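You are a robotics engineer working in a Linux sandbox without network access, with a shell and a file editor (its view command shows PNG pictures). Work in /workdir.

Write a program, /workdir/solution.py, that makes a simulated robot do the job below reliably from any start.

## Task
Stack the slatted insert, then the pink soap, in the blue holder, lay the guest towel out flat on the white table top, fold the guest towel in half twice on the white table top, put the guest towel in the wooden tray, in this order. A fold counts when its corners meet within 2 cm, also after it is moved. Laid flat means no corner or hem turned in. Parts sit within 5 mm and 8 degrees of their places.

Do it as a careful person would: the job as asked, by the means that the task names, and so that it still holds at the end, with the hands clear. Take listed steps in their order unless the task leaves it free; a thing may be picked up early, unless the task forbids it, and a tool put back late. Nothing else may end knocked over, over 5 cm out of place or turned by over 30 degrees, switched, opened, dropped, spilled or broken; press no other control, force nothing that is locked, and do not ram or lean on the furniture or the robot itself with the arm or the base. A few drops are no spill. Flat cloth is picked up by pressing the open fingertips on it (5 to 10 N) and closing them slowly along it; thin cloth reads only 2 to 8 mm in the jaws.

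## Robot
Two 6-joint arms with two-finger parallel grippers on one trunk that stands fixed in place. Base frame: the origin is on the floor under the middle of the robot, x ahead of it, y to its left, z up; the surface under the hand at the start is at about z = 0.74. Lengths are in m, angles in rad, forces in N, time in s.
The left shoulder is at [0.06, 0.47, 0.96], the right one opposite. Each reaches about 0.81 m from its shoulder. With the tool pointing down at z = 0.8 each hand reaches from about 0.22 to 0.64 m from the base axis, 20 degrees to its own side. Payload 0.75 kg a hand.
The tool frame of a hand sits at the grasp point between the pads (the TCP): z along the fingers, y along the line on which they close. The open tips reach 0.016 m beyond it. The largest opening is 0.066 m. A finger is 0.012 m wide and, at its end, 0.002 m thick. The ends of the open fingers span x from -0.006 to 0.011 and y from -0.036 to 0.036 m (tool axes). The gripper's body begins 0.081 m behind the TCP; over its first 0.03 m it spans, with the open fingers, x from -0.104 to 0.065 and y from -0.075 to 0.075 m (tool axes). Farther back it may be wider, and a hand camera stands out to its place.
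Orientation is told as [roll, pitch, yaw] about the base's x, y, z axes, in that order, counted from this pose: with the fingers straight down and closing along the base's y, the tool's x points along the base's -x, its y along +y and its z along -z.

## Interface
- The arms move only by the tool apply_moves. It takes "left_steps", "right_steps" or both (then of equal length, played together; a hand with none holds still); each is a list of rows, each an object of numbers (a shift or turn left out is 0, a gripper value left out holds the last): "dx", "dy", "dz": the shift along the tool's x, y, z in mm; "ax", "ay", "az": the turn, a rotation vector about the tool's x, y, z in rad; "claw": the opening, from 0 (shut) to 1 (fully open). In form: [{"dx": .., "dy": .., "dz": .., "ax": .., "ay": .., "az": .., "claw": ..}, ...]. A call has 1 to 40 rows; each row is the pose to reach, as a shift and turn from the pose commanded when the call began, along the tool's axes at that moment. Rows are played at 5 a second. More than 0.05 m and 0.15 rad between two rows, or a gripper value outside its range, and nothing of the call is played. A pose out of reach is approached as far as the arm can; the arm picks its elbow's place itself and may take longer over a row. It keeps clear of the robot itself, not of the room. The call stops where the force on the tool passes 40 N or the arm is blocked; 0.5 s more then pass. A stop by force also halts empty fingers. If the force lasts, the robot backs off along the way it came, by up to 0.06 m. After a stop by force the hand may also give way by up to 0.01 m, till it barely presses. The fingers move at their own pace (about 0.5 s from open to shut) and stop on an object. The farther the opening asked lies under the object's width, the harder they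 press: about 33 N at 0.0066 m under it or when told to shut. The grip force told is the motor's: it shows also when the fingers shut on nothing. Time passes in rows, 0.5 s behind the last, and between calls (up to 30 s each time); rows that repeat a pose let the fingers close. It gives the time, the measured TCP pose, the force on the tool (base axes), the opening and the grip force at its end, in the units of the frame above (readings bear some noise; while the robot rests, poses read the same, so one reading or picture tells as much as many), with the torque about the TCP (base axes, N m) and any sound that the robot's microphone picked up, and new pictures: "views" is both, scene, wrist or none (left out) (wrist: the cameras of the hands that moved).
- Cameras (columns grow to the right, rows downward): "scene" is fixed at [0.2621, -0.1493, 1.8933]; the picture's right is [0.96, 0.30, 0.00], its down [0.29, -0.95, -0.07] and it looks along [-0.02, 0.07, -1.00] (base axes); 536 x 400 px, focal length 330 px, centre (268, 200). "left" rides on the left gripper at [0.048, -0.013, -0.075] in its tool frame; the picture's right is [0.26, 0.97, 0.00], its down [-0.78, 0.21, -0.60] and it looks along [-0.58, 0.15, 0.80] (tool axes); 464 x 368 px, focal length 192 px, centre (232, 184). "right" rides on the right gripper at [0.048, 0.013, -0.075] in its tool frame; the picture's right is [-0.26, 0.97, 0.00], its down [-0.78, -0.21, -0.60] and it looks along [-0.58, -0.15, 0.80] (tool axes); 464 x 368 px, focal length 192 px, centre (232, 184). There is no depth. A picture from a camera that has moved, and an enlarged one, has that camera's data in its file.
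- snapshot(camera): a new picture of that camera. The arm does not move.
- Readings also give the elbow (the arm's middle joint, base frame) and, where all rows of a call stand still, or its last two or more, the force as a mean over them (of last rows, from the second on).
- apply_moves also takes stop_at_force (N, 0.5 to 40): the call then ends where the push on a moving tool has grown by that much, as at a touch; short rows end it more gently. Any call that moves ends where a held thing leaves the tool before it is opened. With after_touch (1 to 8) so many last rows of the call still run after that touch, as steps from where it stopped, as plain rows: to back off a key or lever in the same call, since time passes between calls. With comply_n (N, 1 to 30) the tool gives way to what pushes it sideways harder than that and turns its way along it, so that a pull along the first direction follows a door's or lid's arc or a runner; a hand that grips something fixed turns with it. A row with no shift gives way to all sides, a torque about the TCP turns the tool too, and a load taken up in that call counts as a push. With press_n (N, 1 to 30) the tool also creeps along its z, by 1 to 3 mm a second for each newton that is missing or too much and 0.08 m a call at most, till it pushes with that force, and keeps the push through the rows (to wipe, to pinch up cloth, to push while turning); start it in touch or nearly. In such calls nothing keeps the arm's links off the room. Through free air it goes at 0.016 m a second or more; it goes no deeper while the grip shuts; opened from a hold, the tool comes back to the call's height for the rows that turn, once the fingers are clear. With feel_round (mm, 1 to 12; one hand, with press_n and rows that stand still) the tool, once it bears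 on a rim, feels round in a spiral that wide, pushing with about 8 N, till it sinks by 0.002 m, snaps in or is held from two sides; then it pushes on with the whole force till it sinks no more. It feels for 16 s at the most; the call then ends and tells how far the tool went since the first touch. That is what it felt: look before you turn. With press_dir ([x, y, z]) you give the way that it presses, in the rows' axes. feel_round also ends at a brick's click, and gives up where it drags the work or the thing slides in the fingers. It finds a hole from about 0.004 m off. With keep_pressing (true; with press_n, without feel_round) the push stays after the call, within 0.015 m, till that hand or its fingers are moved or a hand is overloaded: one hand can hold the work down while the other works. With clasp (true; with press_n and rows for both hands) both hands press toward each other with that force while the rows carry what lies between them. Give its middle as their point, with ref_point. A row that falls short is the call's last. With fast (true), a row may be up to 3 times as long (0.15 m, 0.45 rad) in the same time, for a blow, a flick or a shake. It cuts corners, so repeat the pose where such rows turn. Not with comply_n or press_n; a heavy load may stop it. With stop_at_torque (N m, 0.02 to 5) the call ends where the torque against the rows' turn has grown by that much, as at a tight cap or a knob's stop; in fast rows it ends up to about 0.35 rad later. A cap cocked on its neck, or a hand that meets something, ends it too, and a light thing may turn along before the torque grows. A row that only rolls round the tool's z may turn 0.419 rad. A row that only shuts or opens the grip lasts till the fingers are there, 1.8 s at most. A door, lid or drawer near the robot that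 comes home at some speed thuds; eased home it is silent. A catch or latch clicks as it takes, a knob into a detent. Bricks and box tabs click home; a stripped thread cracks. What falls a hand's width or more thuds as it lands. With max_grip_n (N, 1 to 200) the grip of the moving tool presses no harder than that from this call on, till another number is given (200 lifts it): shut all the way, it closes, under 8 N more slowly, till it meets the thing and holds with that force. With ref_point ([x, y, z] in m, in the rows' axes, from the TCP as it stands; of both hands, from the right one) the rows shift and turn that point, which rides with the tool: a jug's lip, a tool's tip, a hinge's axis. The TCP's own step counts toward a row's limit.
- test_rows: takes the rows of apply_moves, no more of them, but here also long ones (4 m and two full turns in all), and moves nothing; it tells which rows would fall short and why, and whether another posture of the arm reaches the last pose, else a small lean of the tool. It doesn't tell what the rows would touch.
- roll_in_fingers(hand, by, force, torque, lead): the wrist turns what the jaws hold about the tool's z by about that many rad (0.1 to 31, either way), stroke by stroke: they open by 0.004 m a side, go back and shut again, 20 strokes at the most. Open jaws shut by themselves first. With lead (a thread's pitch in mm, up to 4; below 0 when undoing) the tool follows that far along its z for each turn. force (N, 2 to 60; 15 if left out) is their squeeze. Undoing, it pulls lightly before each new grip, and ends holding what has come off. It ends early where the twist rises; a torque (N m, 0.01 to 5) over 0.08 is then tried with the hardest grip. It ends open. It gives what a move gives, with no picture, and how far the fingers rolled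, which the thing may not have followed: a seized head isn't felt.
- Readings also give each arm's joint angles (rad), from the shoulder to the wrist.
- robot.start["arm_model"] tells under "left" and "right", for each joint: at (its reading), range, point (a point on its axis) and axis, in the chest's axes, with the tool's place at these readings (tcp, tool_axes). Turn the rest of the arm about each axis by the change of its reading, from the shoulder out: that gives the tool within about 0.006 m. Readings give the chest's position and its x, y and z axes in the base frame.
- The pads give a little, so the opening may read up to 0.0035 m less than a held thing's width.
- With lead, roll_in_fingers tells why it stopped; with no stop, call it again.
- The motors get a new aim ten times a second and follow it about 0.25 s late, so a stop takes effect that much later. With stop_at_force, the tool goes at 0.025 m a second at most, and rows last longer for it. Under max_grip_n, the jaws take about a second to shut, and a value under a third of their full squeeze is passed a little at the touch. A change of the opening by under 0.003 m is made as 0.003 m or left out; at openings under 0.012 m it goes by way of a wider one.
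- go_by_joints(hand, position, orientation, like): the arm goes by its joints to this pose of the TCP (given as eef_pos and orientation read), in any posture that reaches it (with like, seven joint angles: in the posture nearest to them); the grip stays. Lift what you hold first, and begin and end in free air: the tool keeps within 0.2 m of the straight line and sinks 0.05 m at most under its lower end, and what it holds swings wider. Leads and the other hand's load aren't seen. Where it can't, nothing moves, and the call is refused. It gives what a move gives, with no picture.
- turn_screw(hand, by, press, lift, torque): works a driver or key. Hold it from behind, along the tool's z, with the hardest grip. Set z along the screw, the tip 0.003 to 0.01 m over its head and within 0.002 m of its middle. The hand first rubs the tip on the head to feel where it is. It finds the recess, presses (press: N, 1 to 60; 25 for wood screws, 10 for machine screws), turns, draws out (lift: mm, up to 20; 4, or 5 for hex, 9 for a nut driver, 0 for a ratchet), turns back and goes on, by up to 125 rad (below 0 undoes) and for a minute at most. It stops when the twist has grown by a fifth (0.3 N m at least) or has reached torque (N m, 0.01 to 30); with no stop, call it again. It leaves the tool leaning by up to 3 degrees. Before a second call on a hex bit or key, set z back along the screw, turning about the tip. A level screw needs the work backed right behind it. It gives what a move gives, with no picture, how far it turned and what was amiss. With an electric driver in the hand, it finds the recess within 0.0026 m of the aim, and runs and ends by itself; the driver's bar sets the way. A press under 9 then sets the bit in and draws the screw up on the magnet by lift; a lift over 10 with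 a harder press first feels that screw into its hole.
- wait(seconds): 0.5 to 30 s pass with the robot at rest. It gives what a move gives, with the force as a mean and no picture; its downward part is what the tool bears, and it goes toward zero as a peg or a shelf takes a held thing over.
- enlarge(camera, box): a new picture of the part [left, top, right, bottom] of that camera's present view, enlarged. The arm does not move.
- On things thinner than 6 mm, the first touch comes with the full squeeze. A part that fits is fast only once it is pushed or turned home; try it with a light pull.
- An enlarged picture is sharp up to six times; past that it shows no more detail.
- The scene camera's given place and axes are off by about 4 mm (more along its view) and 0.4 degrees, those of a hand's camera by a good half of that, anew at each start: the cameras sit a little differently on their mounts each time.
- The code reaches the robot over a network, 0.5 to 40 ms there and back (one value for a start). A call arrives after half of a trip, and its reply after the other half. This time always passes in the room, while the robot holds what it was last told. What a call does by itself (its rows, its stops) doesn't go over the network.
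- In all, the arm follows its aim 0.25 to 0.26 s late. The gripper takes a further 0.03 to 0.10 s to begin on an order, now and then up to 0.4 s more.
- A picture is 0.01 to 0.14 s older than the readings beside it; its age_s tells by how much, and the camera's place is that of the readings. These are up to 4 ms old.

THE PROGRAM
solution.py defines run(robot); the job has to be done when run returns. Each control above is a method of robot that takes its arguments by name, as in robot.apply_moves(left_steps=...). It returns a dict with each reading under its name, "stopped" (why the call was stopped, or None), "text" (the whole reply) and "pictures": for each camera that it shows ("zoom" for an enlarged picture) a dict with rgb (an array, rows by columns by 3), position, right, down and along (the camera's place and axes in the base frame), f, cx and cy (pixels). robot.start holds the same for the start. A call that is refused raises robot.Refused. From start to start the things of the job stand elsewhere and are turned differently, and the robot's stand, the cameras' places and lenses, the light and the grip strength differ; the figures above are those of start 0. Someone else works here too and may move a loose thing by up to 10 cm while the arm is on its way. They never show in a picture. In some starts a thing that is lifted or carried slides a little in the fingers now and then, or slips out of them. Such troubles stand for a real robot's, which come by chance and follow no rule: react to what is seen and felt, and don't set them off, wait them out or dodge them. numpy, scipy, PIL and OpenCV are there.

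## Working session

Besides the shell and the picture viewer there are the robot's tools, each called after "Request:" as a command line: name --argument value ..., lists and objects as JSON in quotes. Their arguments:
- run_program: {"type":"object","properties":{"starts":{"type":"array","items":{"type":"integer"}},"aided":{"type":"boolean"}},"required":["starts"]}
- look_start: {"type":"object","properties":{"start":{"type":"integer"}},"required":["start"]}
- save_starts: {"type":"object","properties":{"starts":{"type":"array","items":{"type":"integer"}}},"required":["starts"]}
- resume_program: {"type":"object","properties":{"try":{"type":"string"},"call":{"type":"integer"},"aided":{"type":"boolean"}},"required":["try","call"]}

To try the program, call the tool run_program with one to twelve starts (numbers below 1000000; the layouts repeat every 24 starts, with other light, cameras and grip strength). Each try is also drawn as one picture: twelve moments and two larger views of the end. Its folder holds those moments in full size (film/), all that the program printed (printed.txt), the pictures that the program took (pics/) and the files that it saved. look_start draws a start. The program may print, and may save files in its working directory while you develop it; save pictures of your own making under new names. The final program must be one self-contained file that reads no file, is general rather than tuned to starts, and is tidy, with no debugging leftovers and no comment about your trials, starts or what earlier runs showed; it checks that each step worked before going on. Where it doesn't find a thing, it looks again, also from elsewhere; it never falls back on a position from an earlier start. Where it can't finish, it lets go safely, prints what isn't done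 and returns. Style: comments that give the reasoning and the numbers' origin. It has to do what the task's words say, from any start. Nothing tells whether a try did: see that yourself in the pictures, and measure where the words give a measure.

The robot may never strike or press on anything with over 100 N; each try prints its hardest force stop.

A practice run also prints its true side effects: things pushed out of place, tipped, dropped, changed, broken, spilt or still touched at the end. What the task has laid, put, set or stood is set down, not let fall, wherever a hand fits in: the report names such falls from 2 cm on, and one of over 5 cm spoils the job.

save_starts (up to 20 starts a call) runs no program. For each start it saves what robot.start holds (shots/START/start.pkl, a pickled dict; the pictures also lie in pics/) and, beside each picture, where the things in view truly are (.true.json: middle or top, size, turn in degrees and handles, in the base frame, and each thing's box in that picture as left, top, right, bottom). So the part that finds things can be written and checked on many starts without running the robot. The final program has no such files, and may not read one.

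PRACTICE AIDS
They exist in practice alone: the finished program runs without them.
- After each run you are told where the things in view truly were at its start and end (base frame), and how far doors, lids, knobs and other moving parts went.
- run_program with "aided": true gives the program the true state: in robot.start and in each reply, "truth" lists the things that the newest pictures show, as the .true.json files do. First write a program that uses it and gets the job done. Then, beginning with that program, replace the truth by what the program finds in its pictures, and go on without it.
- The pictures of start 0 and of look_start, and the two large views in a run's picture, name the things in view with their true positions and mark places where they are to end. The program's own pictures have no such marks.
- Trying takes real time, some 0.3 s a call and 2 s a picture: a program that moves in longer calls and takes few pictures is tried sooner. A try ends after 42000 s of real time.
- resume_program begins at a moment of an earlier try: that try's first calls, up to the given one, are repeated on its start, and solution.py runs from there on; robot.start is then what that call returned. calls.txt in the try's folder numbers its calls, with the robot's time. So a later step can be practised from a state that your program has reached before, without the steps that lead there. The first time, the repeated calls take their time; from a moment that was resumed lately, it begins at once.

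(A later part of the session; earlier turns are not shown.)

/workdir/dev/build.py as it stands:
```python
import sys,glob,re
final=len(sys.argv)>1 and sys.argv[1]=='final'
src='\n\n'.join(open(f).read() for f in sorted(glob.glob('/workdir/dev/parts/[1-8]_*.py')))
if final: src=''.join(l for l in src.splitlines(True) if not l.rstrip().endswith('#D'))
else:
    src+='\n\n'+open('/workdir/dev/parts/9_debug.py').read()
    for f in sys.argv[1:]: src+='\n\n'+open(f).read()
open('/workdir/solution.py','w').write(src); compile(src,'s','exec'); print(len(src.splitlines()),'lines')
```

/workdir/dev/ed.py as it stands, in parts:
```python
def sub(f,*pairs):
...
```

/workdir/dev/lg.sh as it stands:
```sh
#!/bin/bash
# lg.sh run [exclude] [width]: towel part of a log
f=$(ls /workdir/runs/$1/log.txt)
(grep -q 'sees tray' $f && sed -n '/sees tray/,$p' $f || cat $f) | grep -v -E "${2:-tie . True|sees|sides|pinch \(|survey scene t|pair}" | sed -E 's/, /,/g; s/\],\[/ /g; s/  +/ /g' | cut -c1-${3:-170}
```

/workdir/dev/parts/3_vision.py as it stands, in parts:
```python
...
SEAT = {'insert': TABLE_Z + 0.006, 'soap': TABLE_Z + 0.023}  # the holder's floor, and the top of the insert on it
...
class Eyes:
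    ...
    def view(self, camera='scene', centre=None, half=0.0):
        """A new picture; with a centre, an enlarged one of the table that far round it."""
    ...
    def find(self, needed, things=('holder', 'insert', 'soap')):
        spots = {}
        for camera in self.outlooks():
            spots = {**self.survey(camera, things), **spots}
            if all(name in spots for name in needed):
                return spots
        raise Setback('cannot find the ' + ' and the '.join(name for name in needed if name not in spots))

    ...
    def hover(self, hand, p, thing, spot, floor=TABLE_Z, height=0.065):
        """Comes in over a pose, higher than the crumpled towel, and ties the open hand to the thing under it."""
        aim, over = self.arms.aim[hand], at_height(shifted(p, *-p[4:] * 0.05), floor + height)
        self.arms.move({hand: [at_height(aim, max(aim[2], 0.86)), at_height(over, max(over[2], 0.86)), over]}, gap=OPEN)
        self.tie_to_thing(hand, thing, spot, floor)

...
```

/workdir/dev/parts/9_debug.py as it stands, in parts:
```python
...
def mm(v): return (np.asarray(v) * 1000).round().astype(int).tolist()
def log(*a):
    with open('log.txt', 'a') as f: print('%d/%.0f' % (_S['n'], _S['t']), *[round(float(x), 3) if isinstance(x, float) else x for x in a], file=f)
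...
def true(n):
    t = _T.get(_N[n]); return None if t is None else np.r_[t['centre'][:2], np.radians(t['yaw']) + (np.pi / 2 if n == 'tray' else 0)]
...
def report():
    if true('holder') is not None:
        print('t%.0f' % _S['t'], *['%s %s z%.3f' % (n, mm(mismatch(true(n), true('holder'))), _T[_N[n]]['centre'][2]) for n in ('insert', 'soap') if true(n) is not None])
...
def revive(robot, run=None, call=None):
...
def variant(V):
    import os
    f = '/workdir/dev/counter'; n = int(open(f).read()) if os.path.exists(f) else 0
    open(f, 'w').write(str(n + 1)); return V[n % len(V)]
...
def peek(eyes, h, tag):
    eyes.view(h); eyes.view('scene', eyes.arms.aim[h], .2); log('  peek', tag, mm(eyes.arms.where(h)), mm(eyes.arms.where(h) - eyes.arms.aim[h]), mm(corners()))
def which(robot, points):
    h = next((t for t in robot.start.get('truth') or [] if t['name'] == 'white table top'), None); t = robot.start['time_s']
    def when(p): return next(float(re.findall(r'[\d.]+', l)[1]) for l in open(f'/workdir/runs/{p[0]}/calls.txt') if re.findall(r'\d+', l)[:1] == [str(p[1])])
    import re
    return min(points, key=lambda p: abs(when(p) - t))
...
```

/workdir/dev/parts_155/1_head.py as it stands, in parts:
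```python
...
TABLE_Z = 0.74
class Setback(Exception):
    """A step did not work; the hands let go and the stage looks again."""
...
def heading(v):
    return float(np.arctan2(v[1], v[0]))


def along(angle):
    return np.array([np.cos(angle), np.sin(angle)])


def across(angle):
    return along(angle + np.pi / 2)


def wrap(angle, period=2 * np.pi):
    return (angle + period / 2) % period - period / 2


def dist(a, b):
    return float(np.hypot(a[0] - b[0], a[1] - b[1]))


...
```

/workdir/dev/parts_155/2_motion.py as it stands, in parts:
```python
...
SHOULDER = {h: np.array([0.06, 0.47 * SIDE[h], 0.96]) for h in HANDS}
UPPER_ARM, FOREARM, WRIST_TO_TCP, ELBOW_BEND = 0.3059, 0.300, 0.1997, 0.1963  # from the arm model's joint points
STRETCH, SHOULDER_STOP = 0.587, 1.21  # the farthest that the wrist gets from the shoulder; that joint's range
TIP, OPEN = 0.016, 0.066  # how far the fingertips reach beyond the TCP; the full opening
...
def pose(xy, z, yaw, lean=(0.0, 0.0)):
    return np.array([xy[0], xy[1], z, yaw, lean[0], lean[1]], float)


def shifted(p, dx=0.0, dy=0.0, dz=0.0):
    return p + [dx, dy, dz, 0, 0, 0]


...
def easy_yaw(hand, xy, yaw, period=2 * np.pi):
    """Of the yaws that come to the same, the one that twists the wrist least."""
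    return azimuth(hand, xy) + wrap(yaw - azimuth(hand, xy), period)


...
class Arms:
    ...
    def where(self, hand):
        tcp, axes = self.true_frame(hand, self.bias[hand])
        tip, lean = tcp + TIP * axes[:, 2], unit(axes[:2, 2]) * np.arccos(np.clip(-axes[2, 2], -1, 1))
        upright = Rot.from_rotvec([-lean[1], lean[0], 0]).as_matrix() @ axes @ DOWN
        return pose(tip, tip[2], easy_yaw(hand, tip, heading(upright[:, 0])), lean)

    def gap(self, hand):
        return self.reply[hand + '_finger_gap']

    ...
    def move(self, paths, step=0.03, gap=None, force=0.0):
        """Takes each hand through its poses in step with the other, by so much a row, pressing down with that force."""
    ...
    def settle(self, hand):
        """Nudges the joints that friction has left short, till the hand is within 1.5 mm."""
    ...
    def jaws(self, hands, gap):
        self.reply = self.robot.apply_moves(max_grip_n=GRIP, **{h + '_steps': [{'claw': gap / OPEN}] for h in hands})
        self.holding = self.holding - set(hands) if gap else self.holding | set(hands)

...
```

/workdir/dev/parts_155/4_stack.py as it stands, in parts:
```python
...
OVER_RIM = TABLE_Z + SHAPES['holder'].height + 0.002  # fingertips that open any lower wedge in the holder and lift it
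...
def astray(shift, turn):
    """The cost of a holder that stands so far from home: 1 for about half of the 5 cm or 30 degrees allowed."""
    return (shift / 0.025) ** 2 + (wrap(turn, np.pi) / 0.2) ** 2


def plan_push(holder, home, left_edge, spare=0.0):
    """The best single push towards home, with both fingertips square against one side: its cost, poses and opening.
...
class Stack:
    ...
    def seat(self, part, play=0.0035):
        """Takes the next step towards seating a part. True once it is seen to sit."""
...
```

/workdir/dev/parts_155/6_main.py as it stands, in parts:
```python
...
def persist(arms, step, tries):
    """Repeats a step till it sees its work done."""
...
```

```bash
cd /workdir; grep -n "" runs/155_start10/calls.txt | sed -n 346,353p | cut -c1-100; cat > dev/x14.py <<'E'
PTS = [('155_start10', 348)]
def inner():
    h = true('holder'); ax = np.array([along(h[2]), across(h[2])])
    log('  STACK', mm(h), *[(n[0], mm(np.r_[true(n)[:2] - h[:2], wrap(true(n)[2] - h[2], np.pi)])) for n in ('insert', 'soap')])
def run(robot):
    arms, eyes, towel, stack = revive(robot, *which(robot, PTS))
    kind, step = V = variant(VS); log('V', V)
    spots = eyes.find(['holder']); holder, home = spots['holder'], stack.home; inner()
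    turn = wrap(home[2] - holder[2], np.pi)
    if kind == 'fork':
        yaw = easy_yaw(LEFT, home, holder[2], np.pi)
        def at(s, yaw, back, z=0.746): return pose(s[:2] - along(yaw) * back, z, yaw, along(yaw) * 0.4)
        eyes.hover(LEFT, pose(holder, 0, yaw), 'soap', spots['soap'], SEAT['soap'], height=0.085)
        arms.move({LEFT: [at(holder, yaw, .09, .83), at(holder, yaw, .07, .76), at(holder, yaw, .06)]}, step=.015); arms.settle(LEFT)
        arms.move({LEFT: at(holder, yaw, .02)}, step=.004); peek(eyes, LEFT, 'in'); inner()
        arms.jaws([LEFT], 0); log('gap', arms.gap(LEFT))
        arms.move({LEFT: at(home, yaw + turn + .4, .02)}, step=step); log('gap', arms.gap(LEFT))
        arms.jaws([LEFT], OPEN); eyes.view(LEFT); inner()
        arms.move({LEFT: [at(home, yaw + turn + .4, .065), at(home, yaw + turn + .4, .085, .8)]}, step=.006)
    if kind == 'insert':
        yaw = easy_yaw(LEFT, home, holder[2], np.pi); ins = spots['insert']
        eyes.hover(LEFT, pose(holder, 0, yaw), 'soap', spots['soap'], SEAT['soap'], height=0.075)
        arms.move({LEFT: pose(ins, .795, yaw)}, step=.01); arms.settle(LEFT)
        arms.move({LEFT: pose(ins, OVER_RIM, yaw)}, step=.005); arms.settle(LEFT)
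        arms.jaws([LEFT], 0); log('gap', arms.gap(LEFT)); peek(eyes, LEFT, 'in'); inner()
        arms.move({LEFT: pose(home, OVER_RIM, yaw + turn + .4)}, step=step); log('gap', arms.gap(LEFT), mm(arms.where(LEFT)))
        arms.jaws([LEFT], .064)
        arms.move({LEFT: shifted(arms.aim[LEFT], dz=.05)}, step=.008)
    if kind == 'corner':
        way = heading(home[:2] - holder[:2])
        yaw = min((way + wrap(holder[2] + s * .91 - way, np.pi) for s in (1, -1)), key=lambda a: abs(a - way)); log('slant', way - yaw)
        def at(s, yaw, back, z=0.748): return pose(s[:2] - along(yaw) * back, z, yaw, along(yaw) * 0.4)
        eyes.hover(LEFT, pose(holder, 0, yaw), 'soap', spots['soap'], SEAT['soap'], height=0.085)
        arms.move({LEFT: [at(holder, yaw, .08, .83), at(holder, yaw, .06, .765)]}, step=.015); arms.settle(LEFT)
        arms.move({LEFT: [at(holder, yaw, .05), at(holder, yaw, .027)]}, step=.004); peek(eyes, LEFT, 'in'); inner()
        arms.move({LEFT: at(home, yaw + turn, .027)}, step=step); eyes.view(LEFT)
        arms.move({LEFT: [at(home, yaw + turn, .05), at(home, yaw + turn, .07, .8)]}, step=.006)
    spots = eyes.find(['holder']); inner(); log('home', mm(spots['holder'] - home))
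VS = [('fork', .006), ('insert', .006), ('corner', .006)]
E
echo 0 > dev/counter; python3 dev/build.py dev/x14.py
```

```text
346:346 471.6 s snapshot
347:347 471.7 s enlarge
348:348 471.7 s snapshot
349:349 471.8 s enlarge
350:350 471.8 s snapshot
351:351 471.9 s enlarge
352:352 476.7 s apply_moves
353:353 476.8 s snapshot
1415 lines
```

Request:
resume_program --try "155_start10" --call 348 --aided true

```text
start 10: the program ran to its end; ended at 507 s after 19 calls; force stops 0; side effects: none; picture: runs/171_start10/film.png
truly, at the start (base frame, m): soap holder middle [0.489, 0.285, 0.748], turned -95.0 degrees; slatted insert middle [0.632, 0.187, 0.748], turned -7.0 degrees; guest soap middle [0.435, -0.005, 0.753], turned 109.0 degrees; guest towel middle [0.308, 0.351, 0.761], its own corners [[0.324, 0.444, 0.743], [0.26, 0.33, 0.743], [0.316, 0.203, 0.743], [0.397, 0.438, 0.743]], 28% lying open; white table top top [0.52, -0.02, 0.74], turned -90.0 degrees; towel tray top [0.397, -0.25, 0.746], turned -64.0 degrees; wooden tray middle [0.397, -0.25, 0.751], turned -64.0 degrees
truly, at the end (base frame, m): soap holder middle [0.564, 0.382, 0.748], turned -46.0 degrees; slatted insert middle [0.561, 0.383, 0.754], turned 136.0 degrees; guest soap middle [0.557, 0.376, 0.776], turned 141.0 degrees; guest towel middle [0.397, -0.248, 0.757], its own corners [[0.449, -0.142, 0.75], [0.45, -0.162, 0.77], [0.461, -0.152, 0.765], [0.453, -0.14, 0.756]], 28% lying open; white table top top [0.52, -0.02, 0.74], turned -90.0 degrees; towel tray top [0.397, -0.25, 0.746], turned -64.0 degrees; wooden tray middle [0.397, -0.25, 0.751], turned -64.0 degrees
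```

Request:
resume_program --try "155_start10" --call 348 --aided true

```text
start 10: the program ran to its end; ended at 501 s after 19 calls; force stops 0; side effects: none; picture: runs/172_start10/film.png
truly, at the start (base frame, m): soap holder middle [0.489, 0.285, 0.748], turned -95.0 degrees; slatted insert middle [0.632, 0.187, 0.748], turned -7.0 degrees; guest soap middle [0.435, -0.005, 0.753], turned 109.0 degrees; guest towel middle [0.308, 0.351, 0.761], its own corners [[0.324, 0.444, 0.743], [0.26, 0.33, 0.743], [0.316, 0.203, 0.743], [0.397, 0.438, 0.743]], 28% lying open; white table top top [0.52, -0.02, 0.74], turned -90.0 degrees; towel tray top [0.397, -0.25, 0.746], turned -64.0 degrees; wooden tray middle [0.397, -0.25, 0.751], turned -64.0 degrees
truly, at the end (base frame, m): soap holder middle [0.487, 0.301, 0.748], turned -73.0 degrees; slatted insert middle [0.487, 0.291, 0.754], turned 107.0 degrees; guest soap middle [0.488, 0.29, 0.776], turned 109.0 degrees; guest towel middle [0.397, -0.248, 0.757], its own corners [[0.449, -0.142, 0.75], [0.45, -0.162, 0.77], [0.461, -0.152, 0.765], [0.453, -0.14, 0.756]], 28% lying open; white table top top [0.52, -0.02, 0.74], turned -90.0 degrees; towel tray top [0.397, -0.25, 0.746], turned -64.0 degrees; wooden tray middle [0.397, -0.25, 0.751], turned -64.0 degrees
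```

Request:
resume_program --try "155_start10" --call 348 --aided true

```text
start 10: the program ran to its end; ended at 502 s after 18 calls; force stops 0; side effects: none; picture: runs/173_start10/film.png
truly, at the start (base frame, m): soap holder middle [0.489, 0.285, 0.748], turned -95.0 degrees; slatted insert middle [0.632, 0.187, 0.748], turned -7.0 degrees; guest soap middle [0.435, -0.005, 0.753], turned 109.0 degrees; guest towel middle [0.308, 0.351, 0.761], its own corners [[0.324, 0.444, 0.743], [0.26, 0.33, 0.743], [0.316, 0.203, 0.743], [0.397, 0.438, 0.743]], 28% lying open; white table top top [0.52, -0.02, 0.74], turned -90.0 degrees; towel tray top [0.397, -0.25, 0.746], turned -64.0 degrees; wooden tray middle [0.397, -0.25, 0.751], turned -64.0 degrees
truly, at the end (base frame, m): soap holder middle [0.494, 0.286, 0.748], turned -91.0 degrees; slatted insert middle [0.495, 0.287, 0.754], turned 89.0 degrees; guest soap middle [0.495, 0.286, 0.776], turned 89.0 degrees; guest towel middle [0.397, -0.248, 0.757], its own corners [[0.449, -0.142, 0.75], [0.45, -0.162, 0.77], [0.461, -0.152, 0.765], [0.453, -0.14, 0.756]], 28% lying open; white table top top [0.52, -0.02, 0.74], turned -90.0 degrees; towel tray top [0.397, -0.25, 0.746], turned -64.0 degrees; wooden tray middle [0.397, -0.25, 0.751], turned -64.0 degrees
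```

```bash
cd /workdir; cat dev/last.sh; dev/last.sh 3 4 0.7 "survey|tie|sees|peek"
```

```text
#!/bin/bash
# last.sh n cols scale [exclude]: logs + wrist/zoom pictures of the last n runs
cd /workdir; for d in $(ls runs | tail -$1); do echo -n "$d "; dev/lg.sh $d "${4:-cloth|tie . True|sides|survey}"; done
python3 - $@ <<'F'
import sys,os; sys.path.insert(0,'/workdir/dev'); from pp import *
ims=[]
for r in sorted(os.listdir('runs'))[-int(sys.argv[1]):]:
    ims+=[cv2.resize(bgr(q,r[:3]+' '),(400,330)) for q in load(r) if q['cam']!='scene' or q['zoom']][int(os.environ.get('SK',0)):]
tile(ims,int(sys.argv[2]),float(sys.argv[3]))
F
171_start10 350/473 V ('fork',0.006)
352/473 STACK [549,513,-1658] ('i',[1,1,0]) ('s',[0,-1,0])
358/484 STACK [545,495,-1815] ('i',[1,0,0]) ('s',[-3,1,17])
359/488 gap 0.0
360/496 gap 0.0
362/498 STACK [564,382,-803] ('i',[-3,1,52]) ('s',[-7,-9,209])
367/507 STACK [564,382,-803] ('i',[-3,1,35]) ('s',[-7,-6,122])
367/507 home [75,97,-2288]
172_start10 350/473 V ('insert',0.006)
352/473 STACK [549,513,-1658] ('i',[1,1,0]) ('s',[0,-1,0])
358/484 gap 0.049
360/484 STACK [548,513,-1658] ('i',[-2,1,0]) ('s',[-1,0,0])
361/492 gap 0.049 [491,277,758,-1259,-4,2]
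367/501 STACK [487,301,-1274] ('i',[0,-10,0]) ('s',[1,-11,35])
367/501 home [-3,16,-2762]
173_start10 350/473 V ('corner',0.006)
352/473 STACK [549,513,-1658] ('i',[1,1,0]) ('s',[0,-1,0])
352/473 slant 0.754
359/484 STACK [549,513,-1658] ('i',[1,1,0]) ('s',[0,-1,0])
366/502 STACK [494,286,-1588] ('i',[1,1,0]) ('s',[1,0,0])
366/502 home [4,1,71]
```

View /workdir/m1.png

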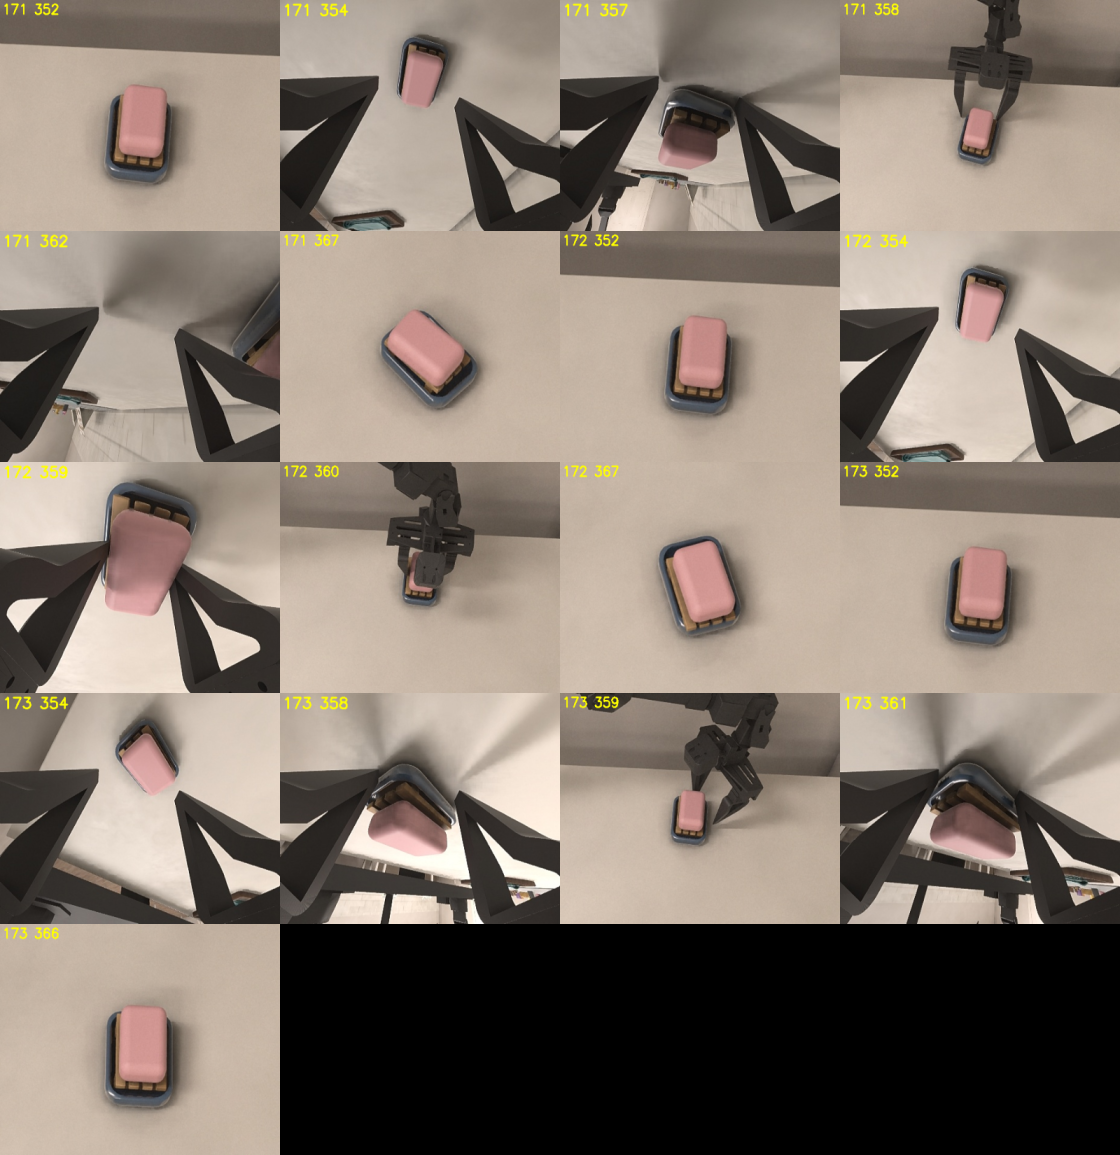

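```bash
cd /workdir; python3 - <<'E'
s=open('dev/x14.py').read()
s=s.replace("kind, step = V","kind, step, sign, extra, lean = V")
s=s.replace("yaw = min((way + wrap(holder[2] + s * .91 - way, np.pi) for s in (1, -1)), key=lambda a: abs(a - way));","yaw = way + wrap(holder[2] + sign * .91 - way, np.pi); turn += extra;")
s=s.replace("def at(s, yaw, back, z=0.748): return pose(s[:2] - along(yaw) * back, z, yaw, along(yaw) * 0.4)","def at(s, yaw, back, z=0.748): return pose(s[:2] - along(yaw) * back, z, yaw, along(yaw) * lean)")
s=s[:s.index("VS = ")]+"VS = [('corner', .006, 1, 0, .4), ('corner', .006, -1, .4, .25), ('corner', .006, 1, -.6, .8)]\n"
open('dev/x14.py','w').write(s)
E
echo 0 > dev/counter; python3 dev/build.py dev/x14.py
```

```text
1415 lines
```

Request:
resume_program --try "155_start10" --call 348 --aided true

```text
start 10: the program ran to its end; ended at 503 s after 20 calls; force stops 0; side effects: none; picture: runs/174_start10/film.png
truly, at the start (base frame, m): soap holder middle [0.489, 0.285, 0.748], turned -95.0 degrees; slatted insert middle [0.632, 0.187, 0.748], turned -7.0 degrees; guest soap middle [0.435, -0.005, 0.753], turned 109.0 degrees; guest towel middle [0.308, 0.351, 0.761], its own corners [[0.324, 0.444, 0.743], [0.26, 0.33, 0.743], [0.316, 0.203, 0.743], [0.397, 0.438, 0.743]], 28% lying open; white table top top [0.52, -0.02, 0.74], turned -90.0 degrees; towel tray top [0.397, -0.25, 0.746], turned -64.0 degrees; wooden tray middle [0.397, -0.25, 0.751], turned -64.0 degrees
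truly, at the end (base frame, m): soap holder middle [0.559, 0.372, 0.748], turned -43.0 degrees; slatted insert middle [0.559, 0.373, 0.754], turned 137.0 degrees; guest soap middle [0.559, 0.372, 0.776], turned 137.0 degrees; guest towel middle [0.397, -0.248, 0.757], its own corners [[0.449, -0.142, 0.75], [0.45, -0.162, 0.77], [0.461, -0.152, 0.765], [0.453, -0.14, 0.756]], 28% lying open; white table top top [0.52, -0.02, 0.74], turned -90.0 degrees; towel tray top [0.397, -0.25, 0.746], turned -64.0 degrees; wooden tray middle [0.397, -0.25, 0.751], turned -64.0 degrees
```

Request:
resume_program --try "155_start10" --call 348 --aided true

```text
start 10: the program ran to its end; ended at 503 s after 20 calls; force stops 0; side effects: none; picture: runs/175_start10/film.png
truly, at the start (base frame, m): soap holder middle [0.489, 0.285, 0.748], turned -95.0 degrees; slatted insert middle [0.632, 0.187, 0.748], turned -7.0 degrees; guest soap middle [0.435, -0.005, 0.753], turned 109.0 degrees; guest towel middle [0.308, 0.351, 0.761], its own corners [[0.324, 0.444, 0.743], [0.26, 0.33, 0.743], [0.316, 0.203, 0.743], [0.397, 0.438, 0.743]], 28% lying open; white table top top [0.52, -0.02, 0.74], turned -90.0 degrees; towel tray top [0.397, -0.25, 0.746], turned -64.0 degrees; wooden tray middle [0.397, -0.25, 0.751], turned -64.0 degrees
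truly, at the end (base frame, m): soap holder middle [0.496, 0.289, 0.748], turned -68.0 degrees; slatted insert middle [0.496, 0.29, 0.754], turned 112.0 degrees; guest soap middle [0.497, 0.289, 0.776], turned 112.0 degrees; guest towel middle [0.397, -0.248, 0.757], its own corners [[0.449, -0.142, 0.75], [0.45, -0.162, 0.77], [0.461, -0.152, 0.765], [0.453, -0.14, 0.756]], 28% lying open; white table top top [0.52, -0.02, 0.74], turned -90.0 degrees; towel tray top [0.397, -0.25, 0.746], turned -64.0 degrees; wooden tray middle [0.397, -0.25, 0.751], turned -64.0 degrees
```

Request:
resume_program --try "155_start10" --call 348 --aided true

```text
start 10: the program ran to its end; ended at 502 s after 19 calls; force stops 0; side effects: none; picture: runs/176_start10/film.png
truly, at the start (base frame, m): soap holder middle [0.489, 0.285, 0.748], turned -95.0 degrees; slatted insert middle [0.632, 0.187, 0.748], turned -7.0 degrees; guest soap middle [0.435, -0.005, 0.753], turned 109.0 degrees; guest towel middle [0.308, 0.351, 0.761], its own corners [[0.324, 0.444, 0.743], [0.26, 0.33, 0.743], [0.316, 0.203, 0.743], [0.397, 0.438, 0.743]], 28% lying open; white table top top [0.52, -0.02, 0.74], turned -90.0 degrees; towel tray top [0.397, -0.25, 0.746], turned -64.0 degrees; wooden tray middle [0.397, -0.25, 0.751], turned -64.0 degrees
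truly, at the end (base frame, m): soap holder middle [0.575, 0.327, 0.748], turned -39.0 degrees; slatted insert middle [0.574, 0.328, 0.754], turned 141.0 degrees; guest soap middle [0.574, 0.326, 0.776], turned 142.0 degrees; guest towel middle [0.397, -0.248, 0.757], its own corners [[0.449, -0.142, 0.75], [0.45, -0.162, 0.77], [0.461, -0.152, 0.765], [0.453, -0.14, 0.756]], 28% lying open; white table top top [0.52, -0.02, 0.74], turned -90.0 degrees; towel tray top [0.397, -0.25, 0.746], turned -64.0 degrees; wooden tray middle [0.397, -0.25, 0.751], turned -64.0 degrees
```

```bash
cd /workdir; dev/last.sh 3 6 0.5 "survey|tie|sees|peek"
```

```text
174_start10 350/473 V ('corner',0.006,1,0,0.4)
352/473 STACK [549,513,-1658] ('i',[1,1,0]) ('s',[0,-1,0])
352/473 slant -1.066
361/486 STACK [550,511,-1676] ('i',[1,1,0]) ('s',[0,-1,0])
368/502 STACK [559,372,-750] ('i',[0,1,0]) ('s',[0,0,0])
368/502 home [70,87,-2228]
175_start10 350/473 V ('corner',0.006,-1,0.4,0.25)
352/473 STACK [549,513,-1658] ('i',[1,1,0]) ('s',[0,-1,0])
352/473 slant 0.754
361/486 STACK [549,513,-1658] ('i',[1,0,0]) ('s',[0,-1,0])
368/503 STACK [496,289,-1187] ('i',[0,1,0]) ('s',[1,0,0])
368/503 home [6,4,-2663]
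176_start10 350/473 V ('corner',0.006,1,-0.6,0.8)
352/473 STACK [549,513,-1658] ('i',[1,1,0]) ('s',[0,-1,0])
352/473 slant -1.066
360/485 STACK [550,512,-1676] ('i',[1,0,0]) ('s',[0,-1,0])
367/502 STACK [575,327,-681] ('i',[-1,1,0]) ('s',[-1,-1,17])
367/502 home [85,42,-2148]
```

```bash
cd /workdir; cat dev/ed.py; cat dev/t8.py
```

```text
def sub(f,*pairs):
    import glob
    f=glob.glob(f'/workdir/dev/parts/{f}_*.py')[0]; s=open(f).read()
    for a,b in zip(pairs[::2],pairs[1::2]):
        if '…' in a:
            p,q=a.split('…'); assert s.count(p)==1,(s.count(p),p); i=s.index(p); j=s.index(q,i+len(p)) if q else len(s); s=s[:i]+b+s[j:]
        else:
            assert s.count(a)==1,(s.count(a),a); s=s.replace(a,b)
    open(f,'w').write(s)
import sys,json,glob,time; sys.path.insert(0,'/workdir')
from solution import *
H=[(48,13,-152,52,0),(61,38,-10,67,.06),(51,-7,-22,52,0),(63,22,-28,67,.11),(52,14,-73,57,0),(70,30,30,62,0),(53,17,62,52,0),(51,13,-113,52,0),(55,16,-109,47,0),(68,23,64,72,.04),(49,28,-95,62,.13),(54,25,157,52,.02),(53,11,-58,52,0),(48,24,-171,62,.08),(57,23,33,62,.12),(58,30,10,67,.15),(64,11,-110,57,.01),(50,11,142,67,.09),(68,42,-29,62,0),(49,21,-1,62,.07),(61,22,-166,57,0),(70,22,16,67,.02),(52,-2,-122,62,.02),(47,17,-134,47,0)]
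class O: pass
for i,(x,y,a,le,mid) in enumerate(H):
    e=O(); e.left_edge=le/100-.01; xs,ys=np.arange(0.1,0.85,0.01),np.arange(-0.4,0.9,0.01); e.grid=np.dstack(np.meshgrid(xs,ys,indexing='ij')); e.clutter=lambda:np.array([[0.,0.]])
    t=Towel.__new__(Towel); t.middle=mid; t.near=.255; s=Stack(None,e,t); s.home=np.array([x/100,y/100,wrap(np.radians(a),np.pi)])
    t0=time.time(); b=s.berth(s.home); c,P,g=plan_push(b,s.home,e.left_edge)
    print(i,mm(s.home),'berth',mm(b[:2]),'turn %.1f cost %.1f gap %.3f yaw %.1f %.1f'%(b[2]-s.home[2],c,g,P[0][3],P[-1][3]),all(reachable(LEFT,p) for p in P),'%.1fs'%(time.time()-t0))
```

```bash
cd /workdir/dev; python3 - <<'E'
from ed import sub
sub(4,'def plan_push(…class Stack:','''def plan_push(holder, home, left_edge, spare=0.0):
    """The best straight push towards home: its cost, and the hand's first and last pose. The open fingers cage the
    trailing corner, one on each of its sides; that guides the slippery holder as long as both of them push."""
    offsets, share = np.linspace(-0.04, 0.04, 9), np.array([0, 1])
    dx, dy, turn, lean = (g.reshape(-1, 1) for g in np.meshgrid(offsets, offsets, np.linspace(-0.4, 0.4, 9), [0.3, 0.5, 0.7]))
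    shift = np.array([home[0] + dx - holder[0], home[1] + dy - holder[1]])
    way, length = np.arctan2(shift[1], shift[0]), np.hypot(*shift)
    slants = wrap(way - holder[2], np.pi) - turn * share  # of the way against the holder's length
    side = np.sign(slants[:, :1])
    margins = np.clip(np.minimum(side * slants, np.pi / 2 - side * slants), 1e-3, None)  # till one finger pushes alone
    # With the fingers so turned and 27 mm behind the holder's middle, their joint force runs through that middle.
    yaws, leans = way - slants + side * 1.05 - 0.16 * slants, 0.3 + (lean - 0.3) * share  # leaning, they stay off the soap
    fingers = holder[:2, None, None] + shift * share - along(yaws) * 0.027
    wrists = fingers - along(yaws) * ((WRIST_TO_TCP + TIP) * np.sin(leans) + 0.02 * (1 - share))
    wall = left_edge + 0.075  # the wall is 14 cm beyond the table, and the wrist 5 cm thick
    barred = (np.hypot(*wrists - SHOULDER[LEFT][:2, None, None]) > STRETCH + 0.012 - spare) | (wrists[1] > wall - spare)
    costs = astray(np.hypot(dx, dy), holder[2] + turn - home[2]) + lean + 0.2 * length / margins ** 2
    costs = np.where(barred | (abs(turn) > 2 * length), np.inf, costs).mean(1)
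    k = np.argmin(costs)
    unwound = yaws[k] - yaws[k, 0] + easy_yaw(LEFT, holder, yaws[k, 0])
    return costs[k], *(pose(xy, TABLE_Z + 0.008, yaw, along(yaw) * by) for xy, yaw, by in zip(fingers[:, k].T, unwound, leans[k]))


''',
'for turn in np.linspace(-1.2, 1.2, 9)]','for turn in np.linspace(-0.4, 0.4, 5)]',
"        arms.jaws([LEFT], width + 0.014)\n…        arms.move({LEFT: shifted(arms.aim[LEFT], dz=0.04)}, step=0.008)",
'''        arms.jaws([LEFT], width + 0.014)
        for _ in range(3):
            if arms.gap(LEFT) < width + 0.011:  # the tips have met the holder's walls after all: let go a little higher
                log('  WEDGED', arms.gap(LEFT))  #D
                arms.jaws([LEFT], 0.0)
                arms.move({LEFT: shifted(arms.aim[LEFT], dz=0.003)})
                arms.jaws([LEFT], width + 0.014)
''',
"        cost, path, gap = plan_push(…",'''        cost, start, end = plan_push(holder, self.home, self.eyes.left_edge)
        if cost > astray(offset, angle) + 1:
            raise Setback('no push would bring the holder nearer to where it stood')
        log('push', holder, self.home, cost, start, end)  #D

        def behind(p, back, up):
            return shifted(p, *along(p[3]) * -back, up)

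        top = next(thing for thing in ('soap', 'insert', 'holder') if thing in spots and dist(spots[thing], holder) < 0.04)
        self.eyes.hover(LEFT, pose(holder, 0, start[3]), top, spots[top], SEAT.get(top, TABLE_Z), height=0.085)
        arms.move({LEFT: [behind(start, 0.05, 0.08), behind(start, 0.033, 0.017)]}, step=0.015)
        arms.settle(LEFT)
        arms.move({LEFT: [behind(start, 0.023, 0), start, end, behind(end, 0.023, 0), behind(end, 0.043, 0.05)]}, step=0.006)
        return False
''')
sub(6,"    if not persist(arms, stack.bring_home, 4):…    return undone",
'''    at_home = persist(arms, stack.bring_home, 4)
    report()  #D
    if not undone and not persist(arms, lambda: stack.seat('soap', 0.0047), 4):
        undone.append('the soap still in its place')
''',"    return undone\n","    return undone if at_home else undone + ['the holder back where it stood']\n")
E
cd ..; python3 dev/build.py; sed -i "s/c,P,g=plan_push/g=0; c,*P=plan_push/; s/gap %.3f/lean %.1f/; s/,c,g,P/,c,np.hypot(*P[1][4:]),P/" dev/t8.py; python3 dev/t8.py
```

```text
1378 lines
0 [480, 130, 489] berth [580, 320] turn -0.2 cost 0.4 lean 0.3 yaw -1.9 -1.7 True 0.1s
1 [610, 380, -175] berth [600, 380] turn 0.0 cost 0.4 lean 0.3 yaw 0.8 0.8 True 0.1s
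2 [510, -70, -384] berth [580, 320] turn -0.4 cost 1.3 lean 0.5 yaw -1.7 -1.3 False 0.1s
3 [630, 220, -489] berth [600, 420] turn -0.2 cost 0.4 lean 0.3 yaw -1.6 -1.4 True 0.1s
4 [520, 140, -1274] berth [580, 320] turn 0.2 cost 0.4 lean 0.3 yaw -2.0 -2.2 True 0.1s
5 [700, 300, 524] berth [600, 320] turn 0.0 cost 0.3 lean 0.3 yaw -0.4 -0.4 True 0.1s
6 [530, 170, 1082] berth [580, 320] turn -0.4 cost 0.8 lean 0.3 yaw -1.5 -1.2 True 0.1s
7 [510, 130, 1169] berth [580, 320] turn -0.4 cost 1.3 lean 0.3 yaw -1.4 -1.1 True 0.1s
8 [550, 160, 1239] berth [580, 320] turn -0.4 cost 0.9 lean 0.3 yaw -1.3 -1.0 True 0.0s
9 [680, 230, 1117] berth [620, 360] turn 0.0 cost 0.5 lean 0.3 yaw -1.1 -1.1 False 0.2s
10 [490, 280, 1484] berth [580, 520] turn -0.4 cost 5.6 lean 0.3 yaw -1.0 -0.9 True 0.1s
11 [540, 250, -401] berth [580, 360] turn -0.2 cost 1.0 lean 0.3 yaw -1.5 -1.3 True 0.1s
12 [530, 110, -1012] berth [580, 320] turn 0.0 cost 0.4 lean 0.3 yaw -1.9 -1.9 True 0.1s
13 [480, 240, 157] berth [580, 380] turn 0.0 cost 0.4 lean 0.3 yaw -2.1 -2.1 True 0.1s
14 [570, 230, 576] berth [580, 440] turn 0.2 cost 0.4 lean 0.3 yaw -1.4 -1.7 True 0.1s
15 [580, 300, 175] berth [600, 460] turn 0.4 cost 0.7 lean 0.3 yaw -1.7 -2.0 True 0.1s
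16 [640, 110, 1222] berth [600, 320] turn -0.4 cost 0.6 lean 0.3 yaw -1.4 -1.0 False 0.1s
17 [500, 110, -663] berth [580, 420] turn -0.4 cost 0.5 lean 0.3 yaw -2.0 -1.5 True 0.1s
18 [680, 420, -506] berth [620, 400] turn 0.0 cost 0.3 lean 0.3 yaw 0.4 0.4 True 0.1s
19 [490, 210, -17] berth [580, 380] turn 0.2 cost 0.4 lean 0.3 yaw -2.1 -2.3 True 0.1s
20 [610, 220, 244] berth [580, 300] turn -0.2 cost 0.8 lean 0.3 yaw -0.8 -0.7 True 0.1s
21 [700, 220, 279] berth [600, 320] turn -0.2 cost 0.5 lean 0.3 yaw -0.8 -0.6 False 0.1s
22 [520, -20, 1012] berth [580, 340] turn -0.4 cost 0.6 lean 0.3 yaw -1.6 -1.1 True 0.1s
23 [470, 170, 803] berth [580, 360] turn -0.4 cost 0.7 lean 0.3 yaw -1.8 -1.3 True 0.0s
```

```bash
cd /workdir; python3 dev/sm.py 155 | cut -c1-900
```

```text
* 155s1 517/743 si ci cs .D .D ...219:F1(24,-3)(-40,14) .242:Q84 .261:Q84 n9.5 n9.1 .295:Q31 .D .D .D ..434:F1(29,0)(13,-11) .457:Q129 .476:Q118 n9.6 n8.7 .512:Q28 | t743 insert [2,0] z0.754 soap [1,17] z0.776 Done.
* 155s2 447/640 sh sh ch ci ss cs .D .D .D ...306:F1(19,0)(-7,12) 317:!pinch did not take cloth .324:F1(19,-1)(-38,7) .346:Q35 .364:Q33 n9.7 n9.4 .400:Q35 .418:Q34 push push 442:!no push would bring holder nearer to where i 447:!no push would bring holder nearer to where i | t642 insert [4,0] z0.754 soap [7,35] z0.776 Not done: the holder back where it stood
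* 155s4 419/593 ch si ci 65:!row 6 (left hand): held thing left tool; com ci ci ss cs .D .D .D ..298:F1(-4,-5)(30,1) 310:!pinch did not take cloth .317:F1(-4,-4)(51,2) .339:Q22 .358:Q20 n10.0 n9.5 .391:Q25 push push 417:!no push would bring holder nearer to where i 419:!no push would bring holder nearer to where i | t593 insert [2,17] z0.754 soap [4,0] z0.776 Not done: the holder back where it stood
* 155s5 356/517 sh ci ss cs .D .D ...232:F1(8,1)(1,-8) 243:!pinch did not take cloth .250:F1(8,0)(8,-3) .272:Q10 .288:Q10 n10.4 n9.2 .321:Q12 .338:Q13 push | t517 insert [2,0] z0.754 soap [1,0] z0.776 Done.
* 155s7 402/481 ch si ci 106:!cannot find insert 141:!cannot find insert 176:!cannot find insert 211:!cannot find insert 246:!cannot find insert 281:!cannot find insert 316:!cannot find insert 351:!cannot find insert 386:!cannot find insert push | t481 insert [468,681] z0.841 soap [131,855] z0.753 Not done: the insert in the holder; the soap on the insert; sighting the tray; the towel laid out,folded twice and in the tray
* 155s9 829/1185 sh ch ci cs .D .D .D .....316:F1(6,-4)(-21,15) 328:!pinch did not take cloth .335:F1(5,-4)(-24,8) 347:!pinch did not take cloth .354:F1(6,-4)(-24,8) 366:!pinch did not take cloth .372:F1(5,-5)(-20,9) .395:Q19 .415:Q19 437:!row 2 (right hand): held thing left tool; co .460:Q38 .D .D .563:!pinch did not take cloth .589:anch ..617:F1(-1,-4)(6,-12) 629:!row 3 (left hand): held thing left tool; com .636:F1(-1,-4)(11,-11) 648:!row 3 (left hand): held thing left tool; com .653:F1(-1,-4)(-17,9) 665:!row 3 (left hand): held thing left tool; com .671:F1(-1,-4)(-16,9) 682:!row 3 (left hand): held thing left tool; com .687:F1(-1,-4)(-17,8) 698:!row 3 (left hand): held thing left tool; com .704:F1(-1,-4)(-20,8) 715:!row 3 (left hand): held thing left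 tool; com .720:F1(-1,-4)(-20,8) 731:!row 3 (left hand): held thing left tool; com .736:F1(0,-4)(-23,7) 747:!row 3 (left hand): held thi
* 155s10 388/527 ch si ci ss cs .D .201:!row 3 (right hand): held thing left tool; co ..235:F1(-7,2)(-3,-6) 247:!pinch did not take cloth .254:F1(-8,1)(9,-1) .277:Q14 .294:Q15 n10.8 n6.7 .329:Q23 .347:Q22 push cs | t498 insert [3,0] z0.754 soap [6,17] z0.776 Done.
* 155s14 366/554 ch ci 47:!jaws did not close on insert ci ss cs .D .D ...259:F1(28,12)(5,0) .282:Q34 .301:Q34 n10.6 n9.6 .334:Q20 push push push 366:!no push would bring holder nearer to where i | t554 insert [2,35] z0.754 soap [3,17] z0.776 Not done: the holder back where it stood
* 155s18 471/691 cs sh ci cs 92:!jaws did not close on soap ss cs .D .D .D .D .D 252:anch .D ...351:F1(11,-2)(5,-8) .374:Q13 .395:Q13 n10.0 n9.7 .433:Q13 .450:Q12 push 464:!no push would bring holder nearer to where i 469:!no push would bring holder nearer to where i 471:!no push would bring holder nearer to where i | t691 insert [3,0] z0.754 soap [2,0] z0.776 Not done: the holder back where it stood
* 155s21 379/540 sh ch ci ci ss cs .D .D .D ..277:F1(-3,-4)(3,-10) .300:Q10 .319:Q9 n10.2 n8.5 .354:Q15 push push | t540 insert [3,0] z0.754 soap [3,0] z0.776 Done.
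```

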